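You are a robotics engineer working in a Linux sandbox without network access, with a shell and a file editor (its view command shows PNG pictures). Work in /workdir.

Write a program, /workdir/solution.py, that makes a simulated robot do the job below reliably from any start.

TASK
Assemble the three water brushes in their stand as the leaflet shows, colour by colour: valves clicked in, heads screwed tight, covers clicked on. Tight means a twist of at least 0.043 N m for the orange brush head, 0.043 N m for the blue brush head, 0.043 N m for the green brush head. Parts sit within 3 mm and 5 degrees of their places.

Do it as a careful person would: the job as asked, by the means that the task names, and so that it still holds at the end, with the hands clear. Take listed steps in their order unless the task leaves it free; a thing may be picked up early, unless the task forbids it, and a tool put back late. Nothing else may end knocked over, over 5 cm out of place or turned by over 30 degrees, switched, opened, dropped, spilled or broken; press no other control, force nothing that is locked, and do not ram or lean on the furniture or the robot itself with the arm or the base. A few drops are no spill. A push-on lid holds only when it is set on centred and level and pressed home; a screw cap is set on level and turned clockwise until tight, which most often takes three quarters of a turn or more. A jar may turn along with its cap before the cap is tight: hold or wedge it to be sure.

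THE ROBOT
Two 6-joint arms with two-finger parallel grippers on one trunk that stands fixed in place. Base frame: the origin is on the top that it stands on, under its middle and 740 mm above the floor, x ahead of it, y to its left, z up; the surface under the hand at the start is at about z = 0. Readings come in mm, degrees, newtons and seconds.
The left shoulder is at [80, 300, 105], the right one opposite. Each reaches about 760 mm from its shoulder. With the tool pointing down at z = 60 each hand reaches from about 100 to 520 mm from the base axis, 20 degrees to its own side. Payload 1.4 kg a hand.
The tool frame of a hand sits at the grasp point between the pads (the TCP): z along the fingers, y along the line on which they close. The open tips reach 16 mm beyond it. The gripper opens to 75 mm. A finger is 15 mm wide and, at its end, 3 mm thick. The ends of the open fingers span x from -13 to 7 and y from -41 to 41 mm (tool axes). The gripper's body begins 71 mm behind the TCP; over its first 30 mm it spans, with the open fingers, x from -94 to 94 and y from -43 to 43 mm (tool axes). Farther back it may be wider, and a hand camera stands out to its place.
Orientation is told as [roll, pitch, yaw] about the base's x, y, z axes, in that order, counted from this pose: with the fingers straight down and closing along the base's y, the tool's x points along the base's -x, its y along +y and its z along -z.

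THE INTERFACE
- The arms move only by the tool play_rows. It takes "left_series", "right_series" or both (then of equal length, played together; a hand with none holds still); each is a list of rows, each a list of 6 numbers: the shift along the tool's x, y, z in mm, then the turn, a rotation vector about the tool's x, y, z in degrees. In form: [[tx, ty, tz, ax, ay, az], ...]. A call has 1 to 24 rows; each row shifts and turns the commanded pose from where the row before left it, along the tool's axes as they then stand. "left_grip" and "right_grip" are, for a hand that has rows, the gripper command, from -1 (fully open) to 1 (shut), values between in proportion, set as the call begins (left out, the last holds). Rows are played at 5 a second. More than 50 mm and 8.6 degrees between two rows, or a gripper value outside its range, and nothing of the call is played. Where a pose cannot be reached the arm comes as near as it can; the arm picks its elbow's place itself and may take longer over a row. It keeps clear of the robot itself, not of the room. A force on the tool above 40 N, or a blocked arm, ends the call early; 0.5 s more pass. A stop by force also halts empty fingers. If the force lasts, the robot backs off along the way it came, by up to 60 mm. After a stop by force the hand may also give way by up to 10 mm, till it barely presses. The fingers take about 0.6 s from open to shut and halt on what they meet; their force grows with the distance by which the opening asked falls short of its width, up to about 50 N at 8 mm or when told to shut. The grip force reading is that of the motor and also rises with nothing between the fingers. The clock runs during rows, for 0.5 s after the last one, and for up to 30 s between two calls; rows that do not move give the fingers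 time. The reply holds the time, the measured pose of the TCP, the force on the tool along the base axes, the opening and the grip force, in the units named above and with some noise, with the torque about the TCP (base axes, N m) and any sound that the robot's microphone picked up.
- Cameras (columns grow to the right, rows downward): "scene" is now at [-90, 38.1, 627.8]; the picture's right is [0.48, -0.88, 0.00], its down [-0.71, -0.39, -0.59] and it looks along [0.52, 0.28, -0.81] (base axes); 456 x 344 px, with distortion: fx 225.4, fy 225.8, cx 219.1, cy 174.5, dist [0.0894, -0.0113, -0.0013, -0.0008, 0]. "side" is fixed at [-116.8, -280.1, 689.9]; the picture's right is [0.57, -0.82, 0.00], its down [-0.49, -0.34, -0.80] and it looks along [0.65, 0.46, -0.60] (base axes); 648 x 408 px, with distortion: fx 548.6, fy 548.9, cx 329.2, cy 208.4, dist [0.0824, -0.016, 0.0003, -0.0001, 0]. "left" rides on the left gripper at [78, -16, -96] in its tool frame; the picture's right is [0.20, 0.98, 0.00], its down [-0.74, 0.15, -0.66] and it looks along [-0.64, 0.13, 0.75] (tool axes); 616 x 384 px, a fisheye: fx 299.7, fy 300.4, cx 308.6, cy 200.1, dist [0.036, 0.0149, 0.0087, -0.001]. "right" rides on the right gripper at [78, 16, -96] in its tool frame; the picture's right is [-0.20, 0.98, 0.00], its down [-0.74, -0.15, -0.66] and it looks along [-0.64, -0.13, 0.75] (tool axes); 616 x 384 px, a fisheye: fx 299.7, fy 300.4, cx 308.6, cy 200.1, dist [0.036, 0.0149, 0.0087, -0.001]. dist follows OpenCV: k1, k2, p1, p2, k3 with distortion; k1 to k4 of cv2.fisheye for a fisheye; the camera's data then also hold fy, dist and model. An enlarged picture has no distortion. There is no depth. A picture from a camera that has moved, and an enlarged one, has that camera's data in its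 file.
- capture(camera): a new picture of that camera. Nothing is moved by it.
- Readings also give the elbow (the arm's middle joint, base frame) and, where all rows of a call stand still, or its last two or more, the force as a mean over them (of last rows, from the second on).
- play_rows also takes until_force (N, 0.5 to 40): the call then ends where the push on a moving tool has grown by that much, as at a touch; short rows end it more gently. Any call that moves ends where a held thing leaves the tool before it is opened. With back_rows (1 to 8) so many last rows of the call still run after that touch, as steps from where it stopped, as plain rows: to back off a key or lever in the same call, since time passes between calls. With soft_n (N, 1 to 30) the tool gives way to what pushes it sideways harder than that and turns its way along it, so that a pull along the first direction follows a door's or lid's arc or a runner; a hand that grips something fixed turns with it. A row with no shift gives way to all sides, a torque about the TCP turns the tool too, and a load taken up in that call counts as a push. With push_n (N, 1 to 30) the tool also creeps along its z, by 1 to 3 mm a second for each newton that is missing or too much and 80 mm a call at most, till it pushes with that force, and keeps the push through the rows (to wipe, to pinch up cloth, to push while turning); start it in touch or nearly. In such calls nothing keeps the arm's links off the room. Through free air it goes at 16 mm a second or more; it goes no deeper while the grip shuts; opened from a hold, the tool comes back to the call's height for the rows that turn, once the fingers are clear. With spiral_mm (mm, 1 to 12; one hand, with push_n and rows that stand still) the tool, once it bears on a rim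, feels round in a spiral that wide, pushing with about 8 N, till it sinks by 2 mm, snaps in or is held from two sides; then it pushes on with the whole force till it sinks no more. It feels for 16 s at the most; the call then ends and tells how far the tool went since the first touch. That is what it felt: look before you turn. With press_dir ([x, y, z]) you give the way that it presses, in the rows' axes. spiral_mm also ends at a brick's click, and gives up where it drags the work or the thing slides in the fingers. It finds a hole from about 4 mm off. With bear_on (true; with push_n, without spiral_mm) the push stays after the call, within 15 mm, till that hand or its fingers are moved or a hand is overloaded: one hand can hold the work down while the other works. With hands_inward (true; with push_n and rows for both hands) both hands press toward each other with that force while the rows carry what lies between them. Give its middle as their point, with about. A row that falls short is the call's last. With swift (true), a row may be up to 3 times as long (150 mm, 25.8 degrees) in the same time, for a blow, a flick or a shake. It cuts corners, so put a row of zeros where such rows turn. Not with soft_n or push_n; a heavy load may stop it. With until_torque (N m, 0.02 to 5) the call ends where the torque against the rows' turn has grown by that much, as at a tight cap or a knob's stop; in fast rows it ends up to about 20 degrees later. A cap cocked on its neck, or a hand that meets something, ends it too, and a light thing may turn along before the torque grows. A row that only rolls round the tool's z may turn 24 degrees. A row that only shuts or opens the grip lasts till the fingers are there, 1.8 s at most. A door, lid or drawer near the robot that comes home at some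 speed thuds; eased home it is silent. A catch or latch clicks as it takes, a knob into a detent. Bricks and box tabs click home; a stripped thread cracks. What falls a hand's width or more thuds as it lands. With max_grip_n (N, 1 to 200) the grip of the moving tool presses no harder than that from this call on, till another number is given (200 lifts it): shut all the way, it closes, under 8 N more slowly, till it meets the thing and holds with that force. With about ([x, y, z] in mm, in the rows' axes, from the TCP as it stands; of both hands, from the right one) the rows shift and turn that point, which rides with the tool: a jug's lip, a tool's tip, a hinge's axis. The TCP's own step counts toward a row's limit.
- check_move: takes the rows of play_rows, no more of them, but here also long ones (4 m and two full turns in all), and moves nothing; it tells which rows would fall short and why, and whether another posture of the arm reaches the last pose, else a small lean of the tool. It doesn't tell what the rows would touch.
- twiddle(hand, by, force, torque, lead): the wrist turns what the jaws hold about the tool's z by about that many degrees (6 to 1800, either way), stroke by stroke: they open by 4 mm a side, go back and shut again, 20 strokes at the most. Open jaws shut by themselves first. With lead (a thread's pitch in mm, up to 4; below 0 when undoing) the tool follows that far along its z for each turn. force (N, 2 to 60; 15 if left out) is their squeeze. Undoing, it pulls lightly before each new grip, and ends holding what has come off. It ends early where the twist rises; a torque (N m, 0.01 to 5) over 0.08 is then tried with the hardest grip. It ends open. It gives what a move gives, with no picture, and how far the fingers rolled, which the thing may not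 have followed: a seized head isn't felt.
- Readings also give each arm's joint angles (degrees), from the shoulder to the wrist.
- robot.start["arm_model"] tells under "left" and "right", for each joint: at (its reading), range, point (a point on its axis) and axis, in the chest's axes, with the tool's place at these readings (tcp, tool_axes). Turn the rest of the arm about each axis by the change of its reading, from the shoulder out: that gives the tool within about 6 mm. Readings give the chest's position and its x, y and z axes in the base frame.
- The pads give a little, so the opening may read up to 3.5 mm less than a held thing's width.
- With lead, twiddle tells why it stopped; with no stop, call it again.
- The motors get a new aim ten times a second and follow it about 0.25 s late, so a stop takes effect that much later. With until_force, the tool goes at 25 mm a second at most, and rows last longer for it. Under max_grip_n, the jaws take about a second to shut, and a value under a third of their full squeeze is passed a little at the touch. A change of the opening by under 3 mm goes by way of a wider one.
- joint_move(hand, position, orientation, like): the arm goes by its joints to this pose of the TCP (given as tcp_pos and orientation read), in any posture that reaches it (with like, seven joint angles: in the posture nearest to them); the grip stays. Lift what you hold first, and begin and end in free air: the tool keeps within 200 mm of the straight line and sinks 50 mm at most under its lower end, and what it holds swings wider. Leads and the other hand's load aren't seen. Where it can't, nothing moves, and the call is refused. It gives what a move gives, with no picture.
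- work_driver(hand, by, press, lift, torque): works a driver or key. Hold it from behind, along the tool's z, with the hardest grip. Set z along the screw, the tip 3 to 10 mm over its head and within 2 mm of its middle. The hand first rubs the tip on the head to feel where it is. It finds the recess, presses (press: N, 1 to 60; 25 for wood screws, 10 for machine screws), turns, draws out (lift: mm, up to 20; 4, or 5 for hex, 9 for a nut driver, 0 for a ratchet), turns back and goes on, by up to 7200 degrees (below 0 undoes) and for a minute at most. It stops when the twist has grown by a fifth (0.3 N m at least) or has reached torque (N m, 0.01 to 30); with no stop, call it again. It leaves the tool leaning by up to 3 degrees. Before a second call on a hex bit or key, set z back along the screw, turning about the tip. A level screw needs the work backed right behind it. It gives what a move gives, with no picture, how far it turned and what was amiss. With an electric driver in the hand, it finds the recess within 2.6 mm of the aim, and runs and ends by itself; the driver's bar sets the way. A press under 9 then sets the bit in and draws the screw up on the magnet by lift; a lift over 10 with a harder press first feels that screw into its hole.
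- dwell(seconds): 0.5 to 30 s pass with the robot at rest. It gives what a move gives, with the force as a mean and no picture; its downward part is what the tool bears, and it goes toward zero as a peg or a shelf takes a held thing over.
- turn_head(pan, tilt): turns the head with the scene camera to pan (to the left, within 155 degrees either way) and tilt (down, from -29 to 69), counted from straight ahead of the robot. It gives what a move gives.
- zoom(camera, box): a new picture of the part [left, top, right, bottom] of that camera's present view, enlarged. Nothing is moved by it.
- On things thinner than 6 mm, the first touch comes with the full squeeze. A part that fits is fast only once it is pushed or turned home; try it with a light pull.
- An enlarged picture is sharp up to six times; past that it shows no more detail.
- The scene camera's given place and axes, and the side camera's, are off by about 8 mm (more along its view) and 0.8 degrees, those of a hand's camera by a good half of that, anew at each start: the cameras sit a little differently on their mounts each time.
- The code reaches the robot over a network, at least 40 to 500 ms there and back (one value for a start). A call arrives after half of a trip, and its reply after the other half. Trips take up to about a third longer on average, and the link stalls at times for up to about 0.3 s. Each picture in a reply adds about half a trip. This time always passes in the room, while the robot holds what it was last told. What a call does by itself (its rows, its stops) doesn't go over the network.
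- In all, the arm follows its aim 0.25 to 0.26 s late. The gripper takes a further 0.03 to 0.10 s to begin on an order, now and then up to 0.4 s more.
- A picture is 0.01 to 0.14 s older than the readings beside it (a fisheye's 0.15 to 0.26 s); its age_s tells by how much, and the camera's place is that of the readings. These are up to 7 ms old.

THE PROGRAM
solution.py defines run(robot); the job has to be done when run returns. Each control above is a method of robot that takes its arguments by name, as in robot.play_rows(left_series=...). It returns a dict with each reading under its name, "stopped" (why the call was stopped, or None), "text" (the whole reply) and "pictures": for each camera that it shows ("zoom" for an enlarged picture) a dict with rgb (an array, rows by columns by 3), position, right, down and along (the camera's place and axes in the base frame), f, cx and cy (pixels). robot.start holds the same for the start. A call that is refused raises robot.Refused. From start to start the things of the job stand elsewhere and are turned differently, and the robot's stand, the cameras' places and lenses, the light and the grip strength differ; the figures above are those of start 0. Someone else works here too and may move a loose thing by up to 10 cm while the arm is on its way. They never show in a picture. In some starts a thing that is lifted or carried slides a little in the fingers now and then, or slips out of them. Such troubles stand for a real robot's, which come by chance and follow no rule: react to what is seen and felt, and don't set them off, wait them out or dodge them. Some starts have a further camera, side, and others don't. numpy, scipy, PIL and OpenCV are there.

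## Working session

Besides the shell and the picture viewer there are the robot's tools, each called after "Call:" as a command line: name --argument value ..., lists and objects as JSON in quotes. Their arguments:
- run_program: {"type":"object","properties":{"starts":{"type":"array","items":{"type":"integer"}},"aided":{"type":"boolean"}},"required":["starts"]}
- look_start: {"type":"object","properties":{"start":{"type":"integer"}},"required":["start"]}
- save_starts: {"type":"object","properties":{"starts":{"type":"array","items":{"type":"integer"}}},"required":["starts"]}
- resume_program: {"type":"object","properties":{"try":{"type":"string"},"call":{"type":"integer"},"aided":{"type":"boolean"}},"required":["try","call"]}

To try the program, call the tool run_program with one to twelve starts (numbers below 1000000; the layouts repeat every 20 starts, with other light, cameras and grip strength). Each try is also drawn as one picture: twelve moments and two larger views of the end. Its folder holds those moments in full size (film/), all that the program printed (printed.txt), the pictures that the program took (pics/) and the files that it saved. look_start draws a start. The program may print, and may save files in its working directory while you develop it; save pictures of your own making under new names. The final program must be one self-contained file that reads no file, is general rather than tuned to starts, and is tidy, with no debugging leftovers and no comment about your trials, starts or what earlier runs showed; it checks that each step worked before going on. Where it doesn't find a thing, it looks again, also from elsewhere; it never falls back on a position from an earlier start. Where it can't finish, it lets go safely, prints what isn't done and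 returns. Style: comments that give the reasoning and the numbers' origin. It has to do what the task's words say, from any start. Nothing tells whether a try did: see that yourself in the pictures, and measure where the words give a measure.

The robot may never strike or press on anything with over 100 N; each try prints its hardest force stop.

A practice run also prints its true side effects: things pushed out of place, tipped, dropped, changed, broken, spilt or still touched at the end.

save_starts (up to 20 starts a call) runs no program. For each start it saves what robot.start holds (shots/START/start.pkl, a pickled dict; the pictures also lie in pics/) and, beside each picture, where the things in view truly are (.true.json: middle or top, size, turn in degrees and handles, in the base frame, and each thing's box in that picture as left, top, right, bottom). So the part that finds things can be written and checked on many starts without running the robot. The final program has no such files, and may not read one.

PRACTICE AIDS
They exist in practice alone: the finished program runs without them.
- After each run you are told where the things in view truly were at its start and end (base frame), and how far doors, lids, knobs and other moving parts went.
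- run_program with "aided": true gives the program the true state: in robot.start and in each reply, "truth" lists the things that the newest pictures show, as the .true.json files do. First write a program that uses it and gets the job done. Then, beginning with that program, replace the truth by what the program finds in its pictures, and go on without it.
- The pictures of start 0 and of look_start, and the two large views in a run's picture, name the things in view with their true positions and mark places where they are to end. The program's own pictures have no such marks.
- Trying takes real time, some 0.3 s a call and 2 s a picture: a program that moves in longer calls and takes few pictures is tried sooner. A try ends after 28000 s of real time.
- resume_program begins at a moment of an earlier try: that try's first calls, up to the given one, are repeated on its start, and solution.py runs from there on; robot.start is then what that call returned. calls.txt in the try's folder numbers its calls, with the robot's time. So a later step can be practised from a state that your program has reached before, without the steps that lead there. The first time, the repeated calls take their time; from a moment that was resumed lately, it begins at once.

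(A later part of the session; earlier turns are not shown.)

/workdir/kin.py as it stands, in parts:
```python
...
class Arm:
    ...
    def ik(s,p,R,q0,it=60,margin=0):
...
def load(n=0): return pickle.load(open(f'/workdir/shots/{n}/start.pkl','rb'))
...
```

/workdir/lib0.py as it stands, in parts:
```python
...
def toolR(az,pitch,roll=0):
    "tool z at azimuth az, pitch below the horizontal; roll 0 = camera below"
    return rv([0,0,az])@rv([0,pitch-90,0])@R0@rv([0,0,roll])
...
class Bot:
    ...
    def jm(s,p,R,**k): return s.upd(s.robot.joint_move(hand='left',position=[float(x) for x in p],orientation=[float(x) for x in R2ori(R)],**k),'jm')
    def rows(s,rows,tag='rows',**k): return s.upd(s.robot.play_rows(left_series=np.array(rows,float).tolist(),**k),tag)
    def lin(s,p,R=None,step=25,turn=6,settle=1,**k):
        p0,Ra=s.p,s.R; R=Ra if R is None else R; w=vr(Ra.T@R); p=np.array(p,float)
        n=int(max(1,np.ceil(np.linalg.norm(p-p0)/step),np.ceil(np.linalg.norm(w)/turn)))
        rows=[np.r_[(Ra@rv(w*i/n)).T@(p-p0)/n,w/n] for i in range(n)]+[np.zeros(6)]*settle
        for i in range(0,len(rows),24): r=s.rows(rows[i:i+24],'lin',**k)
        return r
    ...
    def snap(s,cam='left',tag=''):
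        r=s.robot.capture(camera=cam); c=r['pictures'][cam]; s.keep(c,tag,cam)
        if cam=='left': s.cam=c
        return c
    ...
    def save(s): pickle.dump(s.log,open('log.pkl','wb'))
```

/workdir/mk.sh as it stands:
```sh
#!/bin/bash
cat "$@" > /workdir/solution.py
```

View /workdir/v/a.png

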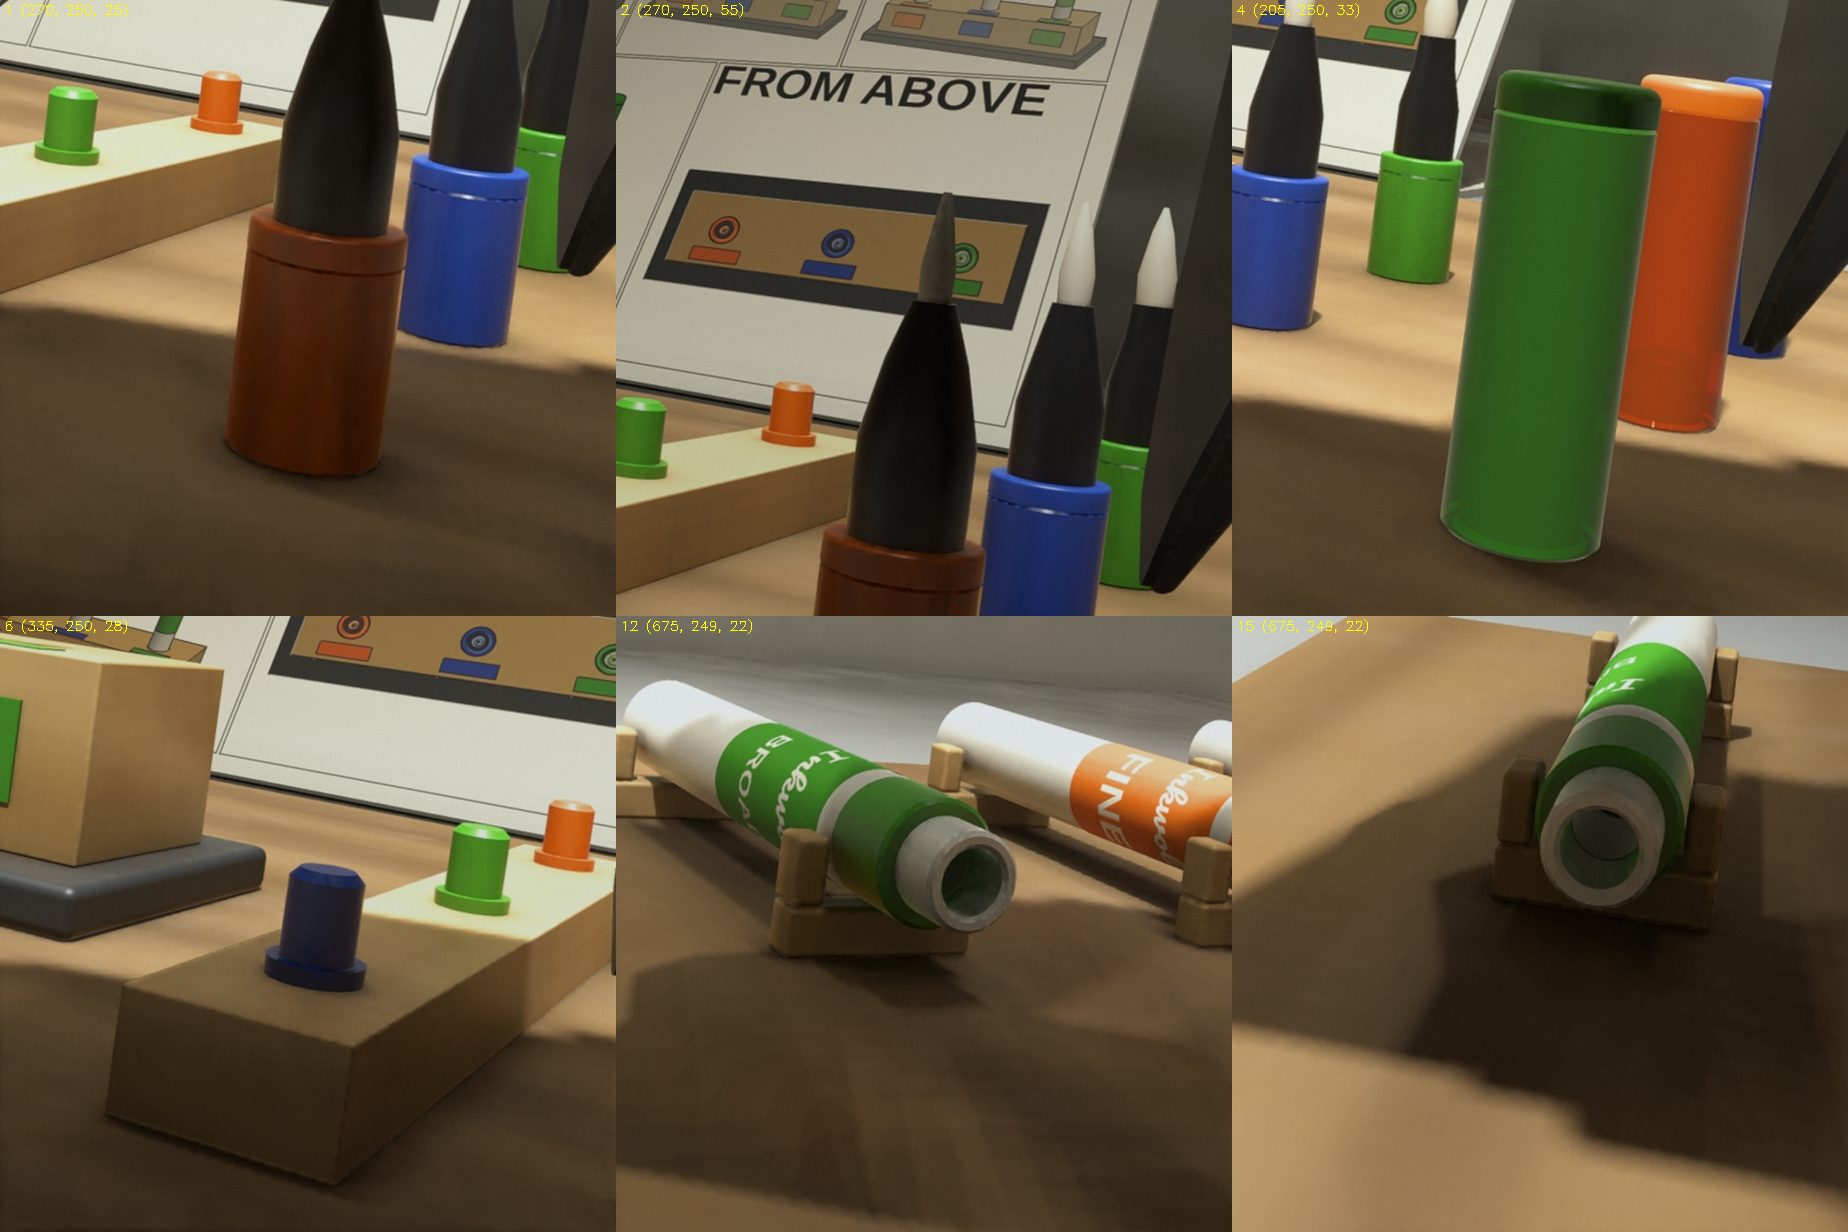

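```bash
cd /workdir; cat > t1.py <<'EOF'
from kin import *
from lib0 import toolR
import pickle
a=Arm(load(0)); rng=np.random.default_rng(1)
cam=np.array([78,-16,-96.]); along=np.array([-0.64,0.13,0.75]); down=np.array([-0.74,0.15,-0.66]); right=np.array([.2,.98,0])
body=np.array([[x,y,z] for x in(-94,7) for y in (-62,62) for z in (-50,-90)]+[[7,40,16],[7,-40,16],[100,-16,-104],[85,-16,-88],[-44,0,-200]])
out=[]
while len(out)<28:
    p=rng.uniform([330,80,110],[600,300,200]); az=rng.uniform(-100,70); ph=rng.uniform(45,90); roll=rng.choice([0,0,0,rng.uniform(-40,40),180])
    if len(out)%7==6: roll=180; ph=rng.uniform(35,55); az=rng.uniform(-120,-80)
    R=toolR(az,ph,roll)
    q,e=a.ik(p,R,[10,20,80,60,90+np.clip(az,-50,50),np.clip(az,-90,90) if roll!=180 else 90],margin=4)
    if e>0.5 or q[2]<35: continue
    B=body@R.T+p
    if B[:,2].min()<90 or B[:,1].min()<20: continue
    c=p+R@cam; ok=True
    for x in (425,485,545):
        d=R.T@(np.array([x,190,49])-c); 
        u=np.arctan2(d@right,d@along); v=np.arctan2(d@down,d@along)
        if abs(u)>0.7 or v<-0.55 or v>(-0.08 if x<500 else 0.1): ok=False
    if ok: out.append((np.round(p).tolist(),round(az),round(ph),round(float(roll)))); print(out[-1],q.round())
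open('poses.py','w').write('POSES='+repr(out)+'\n')
EOF
timeout 500 python3 t1.py
cat > e1.py <<'EOF'
def run(robot):
    b=Bot(robot)
    b.lin(b.p+[0,0,30])
    rng=np.random.default_rng(0)
    for k,(p,az,ph,roll) in enumerate(POSES):
        R=toolR(az,ph,roll); p=np.array(p,float)
        try: b.jm(p,R)
        except robot.Refused as e: print(e); continue
        b.rows([np.zeros(6)])
        c=b.snap(tag='pose')
        if k%4==0:
            for d in ([3,0,0],[-3,0,0],[0,3,0],[0,-3,0]):
                b.rows([np.r_[R.T@d,0,0,0],np.zeros(6)]); b.snap(tag='step')
    b.save()
EOF
./mk.sh lib0.py poses.py e1.py
```

```text
([347.0, 221.0, 187.0], 1, 57, 0) [ 19. -13. 105.  56. 101.  17.]
([378.0, 167.0, 111.0], -55, 64, 0) [ 19.   4. 104.  50.  75. -33.]
([350.0, 137.0, 179.0], 19, 51, 0) [ 40.  -2.  98.  61. 123.  52.]
([381.0, 166.0, 131.0], 43, 63, 0) [ 29.  11.  91.  69. 116.  69.]
([335.0, 189.0, 197.0], -51, 79, 0) [ 23.   7.  80.  83.  85. -28.]
([375.0, 141.0, 160.0], -5, 67, -6) [28.  7. 89. 62. 98. 27.]
([486.0, 257.0, 134.0], -87, 51, 180) [-13.  39.  65.  84.  52.  78.]
([378.0, 218.0, 128.0], -59, 67, 0) [ 11.   4.  99.  60.  74. -45.]
([412.0, 118.0, 154.0], -36, 73, 0) [27. 22. 71. 70. 87. -8.]
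([373.0, 177.0, 150.0], 7, 62, 14) [ 27.   1.  99.  56. 105.  17.]
([385.0, 158.0, 159.0], -27, 51, 0) [ 23.  -8. 110.  38.  87.  -4.]
([376.0, 215.0, 113.0], -84, 54, 0) [  5.   7. 102.  65.  55. -78.]
([413.0, 193.0, 133.0], -33, 69, 0) [ 16.  12.  90.  58.  84. -16.]
([393.0, 240.0, 154.0], -83, 52, 180) [-13.  14.  97.  75.  53.  82.]
([387.0, 247.0, 124.0], -66, 58, 0) [  1.   3. 102.  59.  61. -61.]
([410.0, 165.0, 125.0], -87, 84, 0) [ 25.  25.  73.  79.  85. -62.]
([420.0, 155.0, 120.0], -24, 50, 0) [ 21.  -1. 113.  28.  88.  -2.]
([334.0, 176.0, 114.0], -58, 55, 0) [ 17. -11. 120.  43.  67. -36.]
([416.0, 270.0, 147.0], -75, 45, 11) [ -9.  11.  92.  71.  46. -92.]
([394.0, 220.0, 157.0], -4, 55, 0) [ 15.  -6. 108.  44.  97.   9.]
([374.0, 233.0, 184.0], -88, 54, 180) [-12.  12.  92.  84.  54.  78.]
([411.0, 138.0, 140.0], -18, 54, 0) [ 26.   2. 103.  39.  95.   7.]
([494.0, 295.0, 149.0], -70, 47, 0) [-10.  29.  66.  75.  48. -76.]
([334.0, 220.0, 139.0], -61, 54, 0) [  6. -12. 115.  55.  61. -49.]
([487.0, 198.0, 112.0], 61, 52, 0) [ 22.  34.  65.  75. 128.  81.]
([417.0, 118.0, 155.0], 12, 71, 0) [ 28.  24.  68.  74. 102.  39.]
([346.0, 294.0, 131.0], -34, 56, 0) [ -6. -14. 118.  49.  69. -35.]
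([436.0, 231.0, 165.0], -83, 39, 180) [-14.  24.  87.  76.  40.  79.]
```

Call:
run_program --starts '[0,1,9,16]'

```text
start 0: the program ran to its end; ended at 112 s after 141 calls; force stops 0; side effects: none; picture: runs/009_start0/film.png
truly, at the start (base frame, mm): orange brush barrel middle [721.0, 189.0, 22.0], turned 90.0 degrees; blue brush barrel middle [721.0, 129.0, 22.0], turned 90.0 degrees; green brush barrel middle [721.0, 249.0, 22.0], turned 90.0 degrees; orange brush valve middle [335.0, 130.0, 22.0], turned 180.0 degrees; orange brush head middle [270.0, 250.0, 39.0], turned 180.0 degrees; orange bristle cover middle [205.0, 190.0, 33.0], turned 180.0 degrees; blue brush valve middle [335.0, 250.0, 22.0], turned 180.0 degrees; blue brush head middle [270.0, 190.0, 40.0], turned 180.0 degrees; blue bristle cover middle [205.0, 130.0, 33.0], turned 180.0 degrees; green brush valve middle [335.0, 190.0, 22.0], turned 180.0 degrees; green brush head middle [270.0, 130.0, 42.0], turned 180.0 degrees; green bristle cover middle [205.0, 250.0, 33.0], turned 180.0 degrees; water brush stand middle [485.0, 180.0, 29.0], turned 180.0 degrees; brush project board middle [485.0, 160.0, 12.0], turned 180.0 degrees; water brush leaflet middle [538.0, -149.0, 133.0], turned 178.0 degrees
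truly, at the end (base frame, mm): orange brush barrel middle [721.0, 189.0, 22.0], turned 90.0 degrees; blue brush barrel middle [721.0, 129.0, 22.0], turned 90.0 degrees; green brush barrel middle [721.0, 249.0, 22.0], turned 90.0 degrees; orange brush valve middle [335.0, 130.0, 22.0], turned 180.0 degrees; orange brush head middle [270.0, 250.0, 39.0], turned 180.0 degrees; orange bristle cover middle [205.0, 190.0, 33.0], turned 180.0 degrees; blue brush valve middle [335.0, 250.0, 22.0], turned 180.0 degrees; blue brush head middle [270.0, 190.0, 40.0], turned 180.0 degrees; blue bristle cover middle [205.0, 130.0, 33.0], turned 180.0 degrees; green brush valve middle [335.0, 190.0, 22.0], turned 180.0 degrees; green brush head middle [270.0, 130.0, 42.0], turned 180.0 degrees; green bristle cover middle [205.0, 250.0, 33.0], turned 180.0 degrees; water brush stand middle [485.0, 180.0, 29.0], turned 180.0 degrees; brush project board middle [485.0, 160.0, 12.0], turned 180.0 degrees; water brush leaflet middle [538.0, -149.0, 133.0], turned 178.0 degrees
g 74.9 0.1 q [25.9, 2.5, 103.3, 38.8, 94.3, 6.7] 
rows 89.9  [411.3, 137.6, 137.8] [-0.2, -35.6, -17.7] F [0.4, -1.0, 0.9] [-0.03, 0.03, 0.0] g 74.9 0.1 q [26.0, 2.5, 103.4, 38.7, 94.6, 6.7] 
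jm 91.6  [493.7, 296.7, 151.7] [0.9, -42.8, -70.3] F [2.3, 1.1, 1.1] [0.07, 0.04, 0.06] g 74.9 0.1 q [-10.1, 29.1, 65.4, 75.5, 48.1, -76.2] 
rows 92.5  [493.8, 296.4, 151.2] [0.8, -42.9, -70.3] F [0.0, -0.8, 0.2] [0.01, -0.02, 0.02] g 74.9 0.0 q [-10.0, 29.2, 65.4, 75.5, 48.1, -76.2] 
jm 94.3  [334.2, 219.9, 138.3] [-0.5, -36.1, -60.8] F [2.4, 0.6, 1.1] [0.02, 0.06, -0.03] g 74.9 0.1 q [5.8, -11.7, 114.7, 54.8, 60.8, -49.3] 
rows 95.2  [334.1, 219.9, 138.2] [-0.6, -36.1, -60.8] F [1.3, 0.5, 1.1] [-0.02, -0.01, -0.03] g 74.9 0.0 q [5.8, -11.7, 114.7, 54.8, 60.8, -49.3] 
jm 97.2  [486.8, 198.7, 113.8] [-0.6, -37.9, 61.3] F [-3.8, 2.2, -2.1] [-0.05, 0.0, 0.0] g 74.9 0.0 q [22.1, 33.3, 66.0, 74.9, 127.5, 81.2] 
rows 98.1  [486.8, 198.8, 114.0] [-0.7, -37.9, 61.3] F [-1.9, 0.0, -0.3] [-0.05, 0.02, 0.03] g 74.9 0.1 q [22.1, 33.2, 66.0, 74.8, 127.5, 81.1] 
rows 99.6  [490.1, 197.8, 113.3] [-0.5, -37.9, 61.3] F [-1.2, 0.6, -0.1] [-0.06, -0.04, 0.01] g 74.9 0.2 q [22.1, 34.4, 64.3, 75.6, 127.5, 81.3] 
rows 101.0  [487.0, 198.4, 109.2] [0.5, -37.8, 60.7] F [1.1, -0.7, 0.4] [-0.02, 0.01, -0.01] g 74.9 0.1 q [22.2, 34.4, 65.3, 75.5, 127.5, 81.3] 
rows 102.3  [486.2, 200.9, 109.3] [0.5, -37.8, 60.8] F [3.8, -2.2, 0.9] [0.0, 0.01, 0.01] g 74.9 0.0 q [21.9, 33.9, 66.0, 75.1, 127.5, 81.1] 
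rows 103.7  [486.0, 198.6, 109.9] [0.3, -37.8, 60.8] F [-0.8, 0.2, -1.0] [-0.03, 0.01, -0.06] g 74.9 0.0 q [22.2, 33.9, 65.7, 75.3, 127.5, 81.3] 
jm 105.2  [416.7, 118.5, 152.2] [0.3, -18.8, 12.2] F [4.4, -2.3, 1.2] [0.03, 0.03, 0.03] g 74.9 0.0 q [28.2, 23.6, 69.1, 73.0, 102.3, 38.9] 
rows 106.1  [417.2, 119.4, 152.3] [0.4, -18.8, 12.0] F [0.1, -0.4, -0.8] [0.0, 0.02, -0.04] g 74.9 0.0 q [28.0, 23.7, 69.0, 73.0, 102.2, 38.6] 
jm 108.0  [347.0, 294.5, 131.3] [0.1, -33.7, -33.9] F [1.5, 0.3, 2.1] [-0.01, 0.07, 0.02] g 74.9 0.1 q [-6.0, -14.1, 118.2, 48.7, 69.2, -34.8] 
rows 108.9  [346.7, 294.5, 131.0] [0.1, -33.7, -33.9] F [0.8, 0.0, 1.2] [-0.04, 0.02, 0.02] g 74.9 0.0 q [-6.0, -14.1, 118.2, 48.7, 69.3, -34.8] 
jm 110.8  [434.6, 230.2, 165.8] [-0.2, 50.6, 96.6] F [-3.9, -1.2, -1.6] [0.04, -0.07, -0.03] g 74.9 0.0 q [-13.5, 23.9, 88.1, 76.1, 39.8, 79.4] 
rows 111.7  [435.5, 230.3, 165.1] [-0.3, 50.6, 96.5] F [-1.2, -0.7, -0.2] [-0.01, -0.01, 0.03] g 74.9 0.1 q [-13.5, 24.1, 87.9, 76.1, 39.8, 79.4]

start 1: the program ran to its end; ended at 147 s after 141 calls; force stops 0; side effects: none; picture: runs/009_start1/film.png
truly, at the start (base frame, mm): orange brush barrel middle [721.0, 189.0, 22.0], turned 90.0 degrees; blue brush barrel middle [721.0, 129.0, 22.0], turned 90.0 degrees; green brush barrel middle [721.0, 249.0, 22.0], turned 90.0 degrees; orange brush valve middle [335.0, 130.0, 22.0], turned 180.0 degrees; orange brush head middle [270.0, 250.0, 39.0], turned 180.0 degrees; orange bristle cover middle [205.0, 190.0, 33.0], turned 180.0 degrees; blue brush valve middle [335.0, 250.0, 22.0], turned 180.0 degrees; blue brush head middle [270.0, 190.0, 40.0], turned 180.0 degrees; blue bristle cover middle [205.0, 130.0, 33.0], turned 180.0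 degrees; green brush valve middle [335.0, 190.0, 22.0], turned 180.0 degrees; green brush head middle [270.0, 130.0, 42.0], turned 180.0 degrees; green bristle cover middle [205.0, 250.0, 33.0], turned 180.0 degrees; water brush stand middle [485.0, 180.0, 29.0], turned 180.0 degrees; brush project board middle [485.0, 160.0, 12.0], turned 180.0 degrees; water brush leaflet middle [531.0, -145.0, 133.0], turned -177.0 degrees
truly, at the end (base frame, mm): orange brush barrel middle [721.0, 189.0, 22.0], turned 90.0 degrees; blue brush barrel middle [721.0, 129.0, 22.0], turned 90.0 degrees; green brush barrel middle [721.0, 249.0, 22.0], turned 90.0 degrees; orange brush valve middle [335.0, 130.0, 22.0], turned 180.0 degrees; orange brush head middle [270.0, 250.0, 39.0], turned 180.0 degrees; orange bristle cover middle [205.0, 190.0, 33.0], turned 180.0 degrees; blue brush valve middle [335.0, 250.0, 22.0], turned 180.0 degrees; blue brush head middle [270.0, 190.0, 40.0], turned 180.0 degrees; blue bristle cover middle [205.0, 130.0, 33.0], turned 180.0 degrees; green brush valve middle [335.0, 190.0, 22.0], turned 180.0 degrees; green brush head middle [270.0, 130.0, 42.0], turned 180.0 degrees; green bristle cover middle [205.0, 250.0, 33.0], turned 180.0 degrees; water brush stand middle [485.0, 180.0, 29.0], turned 180.0 degrees; brush project board middle [485.0, 160.0, 12.0], turned 180.0 degrees; water brush leaflet middle [531.0, -145.0, 133.0], turned -177.0 degrees
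26.0, 2.4, 103.3, 38.8, 94.7, 6.8] 
rows 118.6  [411.3, 137.2, 139.2] [-0.3, -35.7, -17.6] F [1.6, -1.0, 0.1] [0.02, 0.0, 0.01] g 75.1 0.0 q [26.1, 2.5, 103.3, 38.9, 94.6, 6.8] 
jm 120.8  [494.4, 296.0, 151.3] [0.8, -43.0, -70.2] F [-5.1, -1.9, -3.4] [0.04, -0.05, 0.03] g 75.1 0.1 q [-10.0, 29.3, 65.3, 75.4, 47.9, -76.1] 
rows 121.9  [493.6, 296.3, 150.7] [0.6, -42.9, -70.2] F [0.6, 0.2, -0.1] [0.0, 0.07, 0.02] g 75.1 0.0 q [-10.1, 29.4, 65.1, 75.8, 47.9, -76.3] 
jm 124.1  [333.9, 219.9, 137.6] [-0.7, -35.9, -60.6] F [2.7, 0.1, 1.7] [-0.02, 0.06, -0.02] g 75.1 0.1 q [5.8, -11.7, 114.7, 54.9, 60.9, -49.3] 
rows 125.2  [333.9, 219.9, 137.5] [-0.7, -35.9, -60.7] F [1.2, 1.1, 0.6] [-0.04, 0.03, -0.01] g 75.1 0.1 q [5.8, -11.7, 114.7, 54.9, 60.8, -49.3] 
jm 127.8  [487.4, 198.8, 113.4] [-0.6, -38.1, 61.5] F [-2.8, 2.0, -1.4] [-0.05, 0.02, 0.0] g 75.1 0.0 q [22.2, 33.6, 65.6, 75.1, 127.7, 81.5] 
rows 128.8  [487.3, 199.0, 113.4] [-0.5, -38.0, 61.4] F [-1.0, 0.6, 0.0] [-0.02, -0.06, 0.01] g 75.1 0.0 q [22.1, 33.6, 65.5, 75.2, 127.7, 81.4] 
rows 130.7  [490.1, 198.0, 113.5] [-0.6, -38.1, 61.5] F [-2.2, 1.0, -0.4] [-0.03, -0.04, 0.01] g 75.1 0.1 q [22.1, 34.4, 64.4, 75.5, 127.7, 81.4] 
rows 132.6  [489.1, 198.0, 111.9] [-0.2, -38.0, 61.2] F [1.8, -0.2, -0.2] [-0.01, 0.01, 0.02] g 75.1 0.0 q [22.1, 34.4, 64.7, 75.5, 127.7, 81.4] 
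rows 134.5  [487.8, 200.4, 109.3] [0.6, -38.0, 60.7] F [0.9, -0.4, 0.7] [-0.05, 0.02, -0.01] g 75.1 0.1 q [21.9, 34.3, 65.3, 75.4, 127.7, 81.2] 
rows 136.3  [487.3, 198.6, 109.4] [0.5, -38.0, 60.7] F [1.0, -0.2, 0.0] [-0.02, 0.0, -0.02] g 75.1 0.1 q [22.2, 34.3, 65.3, 75.4, 127.7, 81.3] 
jm 138.4  [417.2, 117.7, 153.4] [0.3, -18.9, 11.8] F [-1.6, 2.0, -1.7] [-0.04, 0.03, 0.05] g 75.1 0.0 q [28.2, 23.8, 68.5, 73.2, 102.3, 38.5] 
rows 139.5  [417.5, 118.5, 153.6] [0.3, -18.9, 11.9] F [1.0, -0.3, 1.2] [0.03, -0.03, 0.03] g 75.1 0.1 q [28.1, 23.8, 68.5, 73.2, 102.2, 38.6] 
jm 141.8  [345.9, 293.8, 130.0] [-0.1, -33.8, -33.7] F [3.9, 0.0, 1.4] [0.04, 0.07, 0.03] g 75.1 0.1 q [-6.0, -14.3, 118.6, 48.5, 69.1, -34.6] 
rows 142.9  [345.7, 293.8, 129.9] [-0.1, -33.7, -33.7] F [1.9, -0.3, 0.8] [-0.01, 0.04, 0.01] g 75.1 0.1 q [-6.0, -14.3, 118.6, 48.6, 69.1, -34.6] 
jm 145.4  [434.8, 230.3, 166.1] [-0.8, 50.6, 96.3] F [-4.3, -2.5, -1.6] [0.07, -0.07, -0.01] g 75.1 0.0 q [-13.5, 23.5, 88.5, 75.4, 39.8, 79.7] 
rows 146.5  [435.1, 230.3, 165.0] [-0.3, 50.7, 96.8] F [-1.1, -0.8, 0.2] [0.01, -0.03, 0.04] g 75.1 0.1 q [-13.5, 23.8, 88.4, 75.6, 39.8, 79.7]

start 9: the program ran to its end; ended at 107 s after 141 calls; force stops 0; side effects: none; picture: runs/009_start9/film.png
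truly, at the start (base frame, mm): orange brush barrel middle [721.0, 189.0, 22.0], turned 90.0 degrees; blue brush barrel middle [721.0, 129.0, 22.0], turned 90.0 degrees; green brush barrel middle [721.0, 249.0, 22.0], turned 90.0 degrees; orange brush valve middle [335.0, 130.0, 22.0], turned 180.0 degrees; orange brush head middle [270.0, 250.0, 39.0], turned 180.0 degrees; orange bristle cover middle [205.0, 190.0, 33.0], turned 180.0 degrees; blue brush valve middle [335.0, 250.0, 22.0], turned 180.0 degrees; blue brush head middle [270.0, 190.0, 40.0], turned 180.0 degrees; blue bristle cover middle [205.0, 130.0, 33.0], turned 180.0 degrees; green brush valve middle [335.0, 190.0, 22.0], turned 180.0 degrees; green brush head middle [270.0, 130.0, 42.0], turned 180.0 degrees; green bristle cover middle [205.0, 250.0, 33.0], turned 180.0 degrees; water brush stand middle [485.0, 180.0, 29.0], turned 180.0 degrees; water brush leaflet middle [520.0, -157.0, 133.0], turned -176.0 degrees; brush project board middle [485.0, 160.0, 12.0], turned 180.0 degrees
truly, at the end (base frame, mm): orange brush barrel middle [721.0, 189.0, 22.0], turned 90.0 degrees; blue brush barrel middle [721.0, 129.0, 22.0], turned 90.0 degrees; green brush barrel middle [721.0, 249.0, 22.0], turned 90.0 degrees; orange brush valve middle [335.0, 130.0, 22.0], turned 180.0 degrees; orange brush head middle [270.0, 250.0, 39.0], turned 180.0 degrees; orange bristle cover middle [205.0, 190.0, 33.0], turned 180.0 degrees; blue brush valve middle [335.0, 250.0, 22.0], turned 180.0 degrees; blue brush head middle [270.0, 190.0, 40.0], turned 180.0 degrees; blue bristle cover middle [205.0, 130.0, 33.0], turned 180.0 degrees; green brush valve middle [335.0, 190.0, 22.0], turned 180.0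 degrees; green brush head middle [270.0, 130.0, 42.0], turned 180.0 degrees; green bristle cover middle [205.0, 250.0, 33.0], turned 180.0 degrees; water brush stand middle [485.0, 180.0, 29.0], turned 180.0 degrees; brush project board middle [485.0, 160.0, 12.0], turned 180.0 degrees; water brush leaflet middle [520.0, -157.0, 133.0], turned -176.0 degrees
, 0.0] g 75.0 0.0 q [26.1, 2.5, 103.2, 38.7, 94.5, 6.4] 
rows 85.8  [411.7, 137.0, 139.4] [-0.3, -35.8, -18.1] F [0.1, -0.7, -0.7] [-0.01, -0.04, 0.03] g 75.0 0.0 q [26.0, 2.5, 103.2, 38.7, 94.4, 6.5] 
jm 87.5  [493.9, 296.0, 150.1] [0.6, -42.7, -70.3] F [2.3, 1.5, 2.0] [0.01, 0.07, 0.06] g 75.0 0.0 q [-9.9, 29.4, 65.2, 75.7, 48.2, -76.3] 
rows 88.4  [494.0, 295.9, 150.1] [0.3, -42.9, -70.1] F [-2.2, -0.9, 0.1] [0.02, -0.03, -0.01] g 75.0 0.0 q [-10.0, 29.6, 65.0, 75.9, 48.0, -76.3] 
jm 90.1  [336.3, 220.1, 140.2] [-0.3, -36.4, -61.1] F [1.1, 0.3, 0.6] [-0.04, 0.0, 0.0] g 75.0 0.1 q [5.6, -11.5, 114.2, 55.0, 60.5, -49.6] 
rows 91.0  [336.0, 219.6, 140.2] [-0.4, -36.3, -61.0] F [1.9, 0.2, 1.5] [-0.03, -0.01, -0.01] g 75.0 0.1 q [5.7, -11.5, 114.2, 55.0, 60.6, -49.5] 
jm 92.8  [486.3, 199.1, 113.1] [0.0, -37.9, 60.9] F [-1.8, 1.2, -0.3] [-0.02, 0.06, 0.0] g 75.0 0.1 q [22.1, 33.6, 65.6, 75.4, 127.5, 81.2] 
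rows 93.7  [486.2, 199.2, 113.2] [0.0, -37.8, 60.9] F [-1.3, 1.7, -0.7] [-0.01, 0.02, -0.03] g 75.0 0.0 q [22.1, 33.6, 65.6, 75.4, 127.5, 81.1] 
rows 95.0  [489.9, 198.0, 113.3] [-0.3, -37.9, 61.1] F [-1.8, 0.9, -0.2] [-0.06, 0.0, 0.04] g 75.0 0.2 q [22.0, 34.5, 64.1, 75.7, 127.5, 81.1] 
rows 96.3  [487.7, 198.3, 110.5] [0.4, -37.8, 60.6] F [0.3, 0.6, -0.3] [-0.01, 0.02, 0.0] g 75.0 0.0 q [22.1, 34.4, 64.9, 75.6, 127.5, 81.1] 
rows 97.7  [486.5, 200.0, 109.7] [0.7, -37.8, 60.4] F [1.0, -1.5, 0.1] [-0.02, 0.02, 0.02] g 75.0 0.2 q [22.0, 34.1, 65.6, 75.3, 127.5, 80.9] 
rows 99.0  [486.4, 198.9, 110.0] [0.6, -37.8, 60.4] F [-0.6, 0.4, -0.4] [-0.02, 0.0, 0.01] g 75.0 0.1 q [22.1, 34.1, 65.5, 75.4, 127.5, 81.0] 
jm 100.4  [417.3, 117.4, 153.4] [-0.1, -18.9, 11.9] F [-0.5, 1.0, -0.8] [0.0, -0.11, 0.02] g 75.0 0.1 q [28.2, 23.6, 68.7, 72.9, 102.0, 38.6] 
rows 101.3  [417.8, 118.0, 153.5] [0.0, -18.9, 12.1] F [1.0, -0.5, 0.3] [0.01, 0.0, 0.0] g 75.0 0.0 q [28.1, 23.6, 68.7, 72.9, 102.1, 38.6] 
jm 103.0  [349.1, 295.5, 132.3] [0.4, -34.0, -33.9] F [1.5, 0.0, 0.4] [0.03, -0.02, 0.03] g 75.0 0.1 q [-6.1, -13.9, 117.8, 48.5, 69.3, -34.7] 
rows 103.8  [349.1, 295.3, 132.2] [0.4, -33.9, -33.9] F [0.6, -0.1, 0.5] [0.0, -0.02, -0.01] g 75.0 0.1 q [-6.0, -13.9, 117.8, 48.5, 69.3, -34.7] 
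jm 105.7  [434.4, 229.8, 166.0] [-0.5, 50.6, 96.4] F [-2.0, -0.1, -0.1] [0.02, -0.06, -0.02] g 75.0 0.1 q [-13.5, 23.7, 88.3, 75.8, 39.9, 79.6] 
rows 106.5  [435.6, 230.4, 165.2] [-0.3, 50.8, 96.5] F [0.2, -0.4, 0.5] [0.04, -0.01, -0.02] g 75.0 0.0 q [-13.5, 24.2, 87.9, 76.1, 39.7, 79.2]

start 16: the program ran to its end; ended at 89 s after 141 calls; force stops 0; side effects: none; picture: runs/009_start16/film.png
truly, at the start (base frame, mm): orange brush barrel middle [721.0, 189.0, 22.0], turned 90.0 degrees; blue brush barrel middle [721.0, 129.0, 22.0], turned 90.0 degrees; green brush barrel middle [721.0, 249.0, 22.0], turned 90.0 degrees; orange brush valve middle [335.0, 130.0, 22.0], turned 180.0 degrees; orange brush head middle [270.0, 250.0, 39.0], turned 180.0 degrees; orange bristle cover middle [205.0, 190.0, 33.0], turned 180.0 degrees; blue brush valve middle [335.0, 250.0, 22.0], turned 180.0 degrees; blue brush head middle [270.0, 190.0, 40.0], turned 180.0 degrees; blue bristle cover middle [205.0, 130.0, 33.0], turned 180.0 degrees; green brush valve middle [335.0, 190.0, 22.0], turned 180.0 degrees; green brush head middle [270.0, 130.0, 42.0], turned 180.0 degrees; green bristle cover middle [205.0, 250.0, 33.0], turned 180.0 degrees; water brush stand middle [485.0, 180.0, 29.0], turned 180.0 degrees; brush project board middle [485.0, 160.0, 12.0], turned 180.0 degrees; water brush leaflet middle [561.0, -148.0, 133.0], turned -175.0 degrees
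truly, at the end (base frame, mm): orange brush barrel middle [721.0, 189.0, 22.0], turned 90.0 degrees; blue brush barrel middle [721.0, 129.0, 22.0], turned 90.0 degrees; green brush barrel middle [721.0, 249.0, 22.0], turned 90.0 degrees; orange brush valve middle [335.0, 130.0, 22.0], turned 180.0 degrees; orange brush head middle [270.0, 250.0, 39.0], turned 180.0 degrees; orange bristle cover middle [205.0, 190.0, 33.0], turned 180.0 degrees; blue brush head middle [270.0, 190.0, 40.0], turned 180.0 degrees; blue bristle cover middle [205.0, 130.0, 33.0], turned 180.0 degrees; green brush valve middle [335.0, 190.0, 22.0], turned 180.0 degrees; green brush head middle [270.0, 130.0, 42.0], turned 180.0 degrees; green bristle cover middle [205.0, 250.0, 33.0], turned 180.0 degrees; water brush stand middle [485.0, 180.0, 29.0], turned 180.0 degrees; brush project board middle [485.0, 160.0, 12.0], turned 180.0 degrees; water brush leaflet middle [561.0, -148.0, 133.0], turned -175.0 degrees
0 0.1 q [26.1, 2.4, 103.4, 38.7, 94.9, 6.8] 
rows 71.3  [411.4, 137.4, 138.9] [-0.2, -35.8, -17.6] F [1.2, 0.5, -0.1] [-0.04, -0.01, -0.03] g 75.0 0.0 q [26.1, 2.4, 103.4, 38.7, 94.8, 6.9] 
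jm 72.6  [493.7, 296.1, 150.2] [0.4, -42.8, -69.9] F [-4.2, -1.0, -2.4] [0.0, -0.03, 0.04] g 75.0 0.1 q [-10.0, 29.4, 65.2, 75.7, 48.1, -76.0] 
rows 73.4  [493.4, 296.5, 151.2] [0.4, -42.8, -69.8] F [-1.8, -0.1, -0.9] [0.03, -0.01, 0.0] g 75.0 0.1 q [-10.1, 29.4, 65.0, 75.9, 48.1, -76.0] 
jm 74.8  [334.2, 219.5, 138.2] [-0.3, -35.9, -61.0] F [2.2, 0.8, 2.7] [-0.04, 0.03, -0.01] g 75.0 0.1 q [6.1, -11.8, 114.7, 54.7, 61.1, -49.2] 
rows 75.6  [334.2, 219.5, 138.1] [-0.3, -35.9, -61.0] F [1.0, 1.0, 0.4] [0.02, -0.01, 0.02] g 75.0 0.1 q [6.0, -11.8, 114.7, 54.7, 61.1, -49.2] 
jm 77.2  [486.1, 198.5, 113.2] [-0.4, -37.7, 61.1] F [-5.2, 3.4, -2.1] [-0.04, -0.02, -0.04] g 75.0 0.1 q [22.1, 33.4, 66.0, 75.0, 127.4, 81.2] 
rows 78.0  [487.2, 198.3, 113.2] [-0.4, -37.7, 61.1] F [-1.1, 1.7, -1.2] [0.0, 0.0, -0.01] g 75.0 0.1 q [22.1, 33.6, 65.5, 75.1, 127.3, 81.1] 
rows 79.1  [490.2, 197.9, 113.2] [-0.4, -37.9, 61.2] F [-0.7, 0.8, -0.3] [-0.02, 0.01, -0.04] g 75.0 0.1 q [22.1, 34.4, 64.2, 75.6, 127.6, 81.3] 
rows 80.1  [488.0, 197.0, 111.5] [0.0, -37.9, 61.0] F [2.4, -0.5, 1.6] [0.01, 0.02, 0.0] g 75.0 0.1 q [22.3, 34.4, 64.7, 75.7, 127.6, 81.5] 
rows 81.1  [486.8, 198.5, 109.1] [0.5, -37.9, 60.6] F [5.6, -2.9, 0.9] [-0.05, 0.01, -0.02] g 75.0 0.1 q [22.2, 34.2, 65.6, 75.2, 127.6, 81.2] 
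rows 82.2  [486.7, 198.0, 110.0] [0.5, -37.8, 60.6] F [-0.3, 1.0, -0.4] [0.01, -0.01, 0.01] g 75.0 0.1 q [22.2, 34.3, 65.3, 75.5, 127.6, 81.3] 
jm 83.3  [417.2, 117.6, 152.9] [0.2, -18.6, 12.1] F [0.4, 0.5, 0.0] [0.04, -0.01, 0.05] g 75.0 0.0 q [28.2, 24.0, 68.4, 73.4, 102.1, 38.8] 
rows 84.1  [417.5, 118.4, 152.7] [0.3, -18.6, 12.3] F [2.0, -1.3, -0.3] [0.01, -0.03, 0.02] g 75.0 0.1 q [28.1, 24.0, 68.3, 73.5, 102.2, 38.9] 
jm 85.5  [347.3, 293.9, 130.1] [-0.2, -33.7, -33.7] F [-0.3, -0.1, -0.8] [-0.03, -0.02, 0.03] g 75.0 0.1 q [-6.0, -13.8, 118.2, 48.7, 69.1, -34.7] 
rows 86.2  [347.3, 294.2, 130.4] [-0.2, -33.7, -33.7] F [0.5, 0.4, 0.4] [-0.02, -0.04, 0.01] g 75.0 0.1 q [-6.0, -13.9, 118.2, 48.7, 69.1, -34.7] 
jm 87.8  [434.3, 229.4, 165.4] [-0.5, 50.7, 96.3] F [-4.1, -2.1, -0.9] [0.03, -0.07, -0.04] g 75.0 0.1 q [-13.4, 23.6, 88.5, 75.7, 39.8, 79.5] 
rows 88.6  [435.2, 230.7, 165.6] [-0.7, 50.6, 96.3] F [-1.3, 0.0, -0.6] [0.01, -0.01, -0.04] g 75.0 0.1 q [-13.6, 23.8, 88.2, 75.7, 39.8, 79.4]
```

```bash
cd /workdir; ls runs; du -sh runs; df -h . | tail -1; python3 mont.py 9 "[0,5,6,10,11,25,30,35,40]" 3 "(616,384)"
```

```text
002_start1
003_start0
004_start0
005_start0
006_start0
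007_start0
008_start0
009_start0
009_start1
009_start16
009_start9
328M	runs
/dev/vda        252G  1.8G   80G   3% /
```

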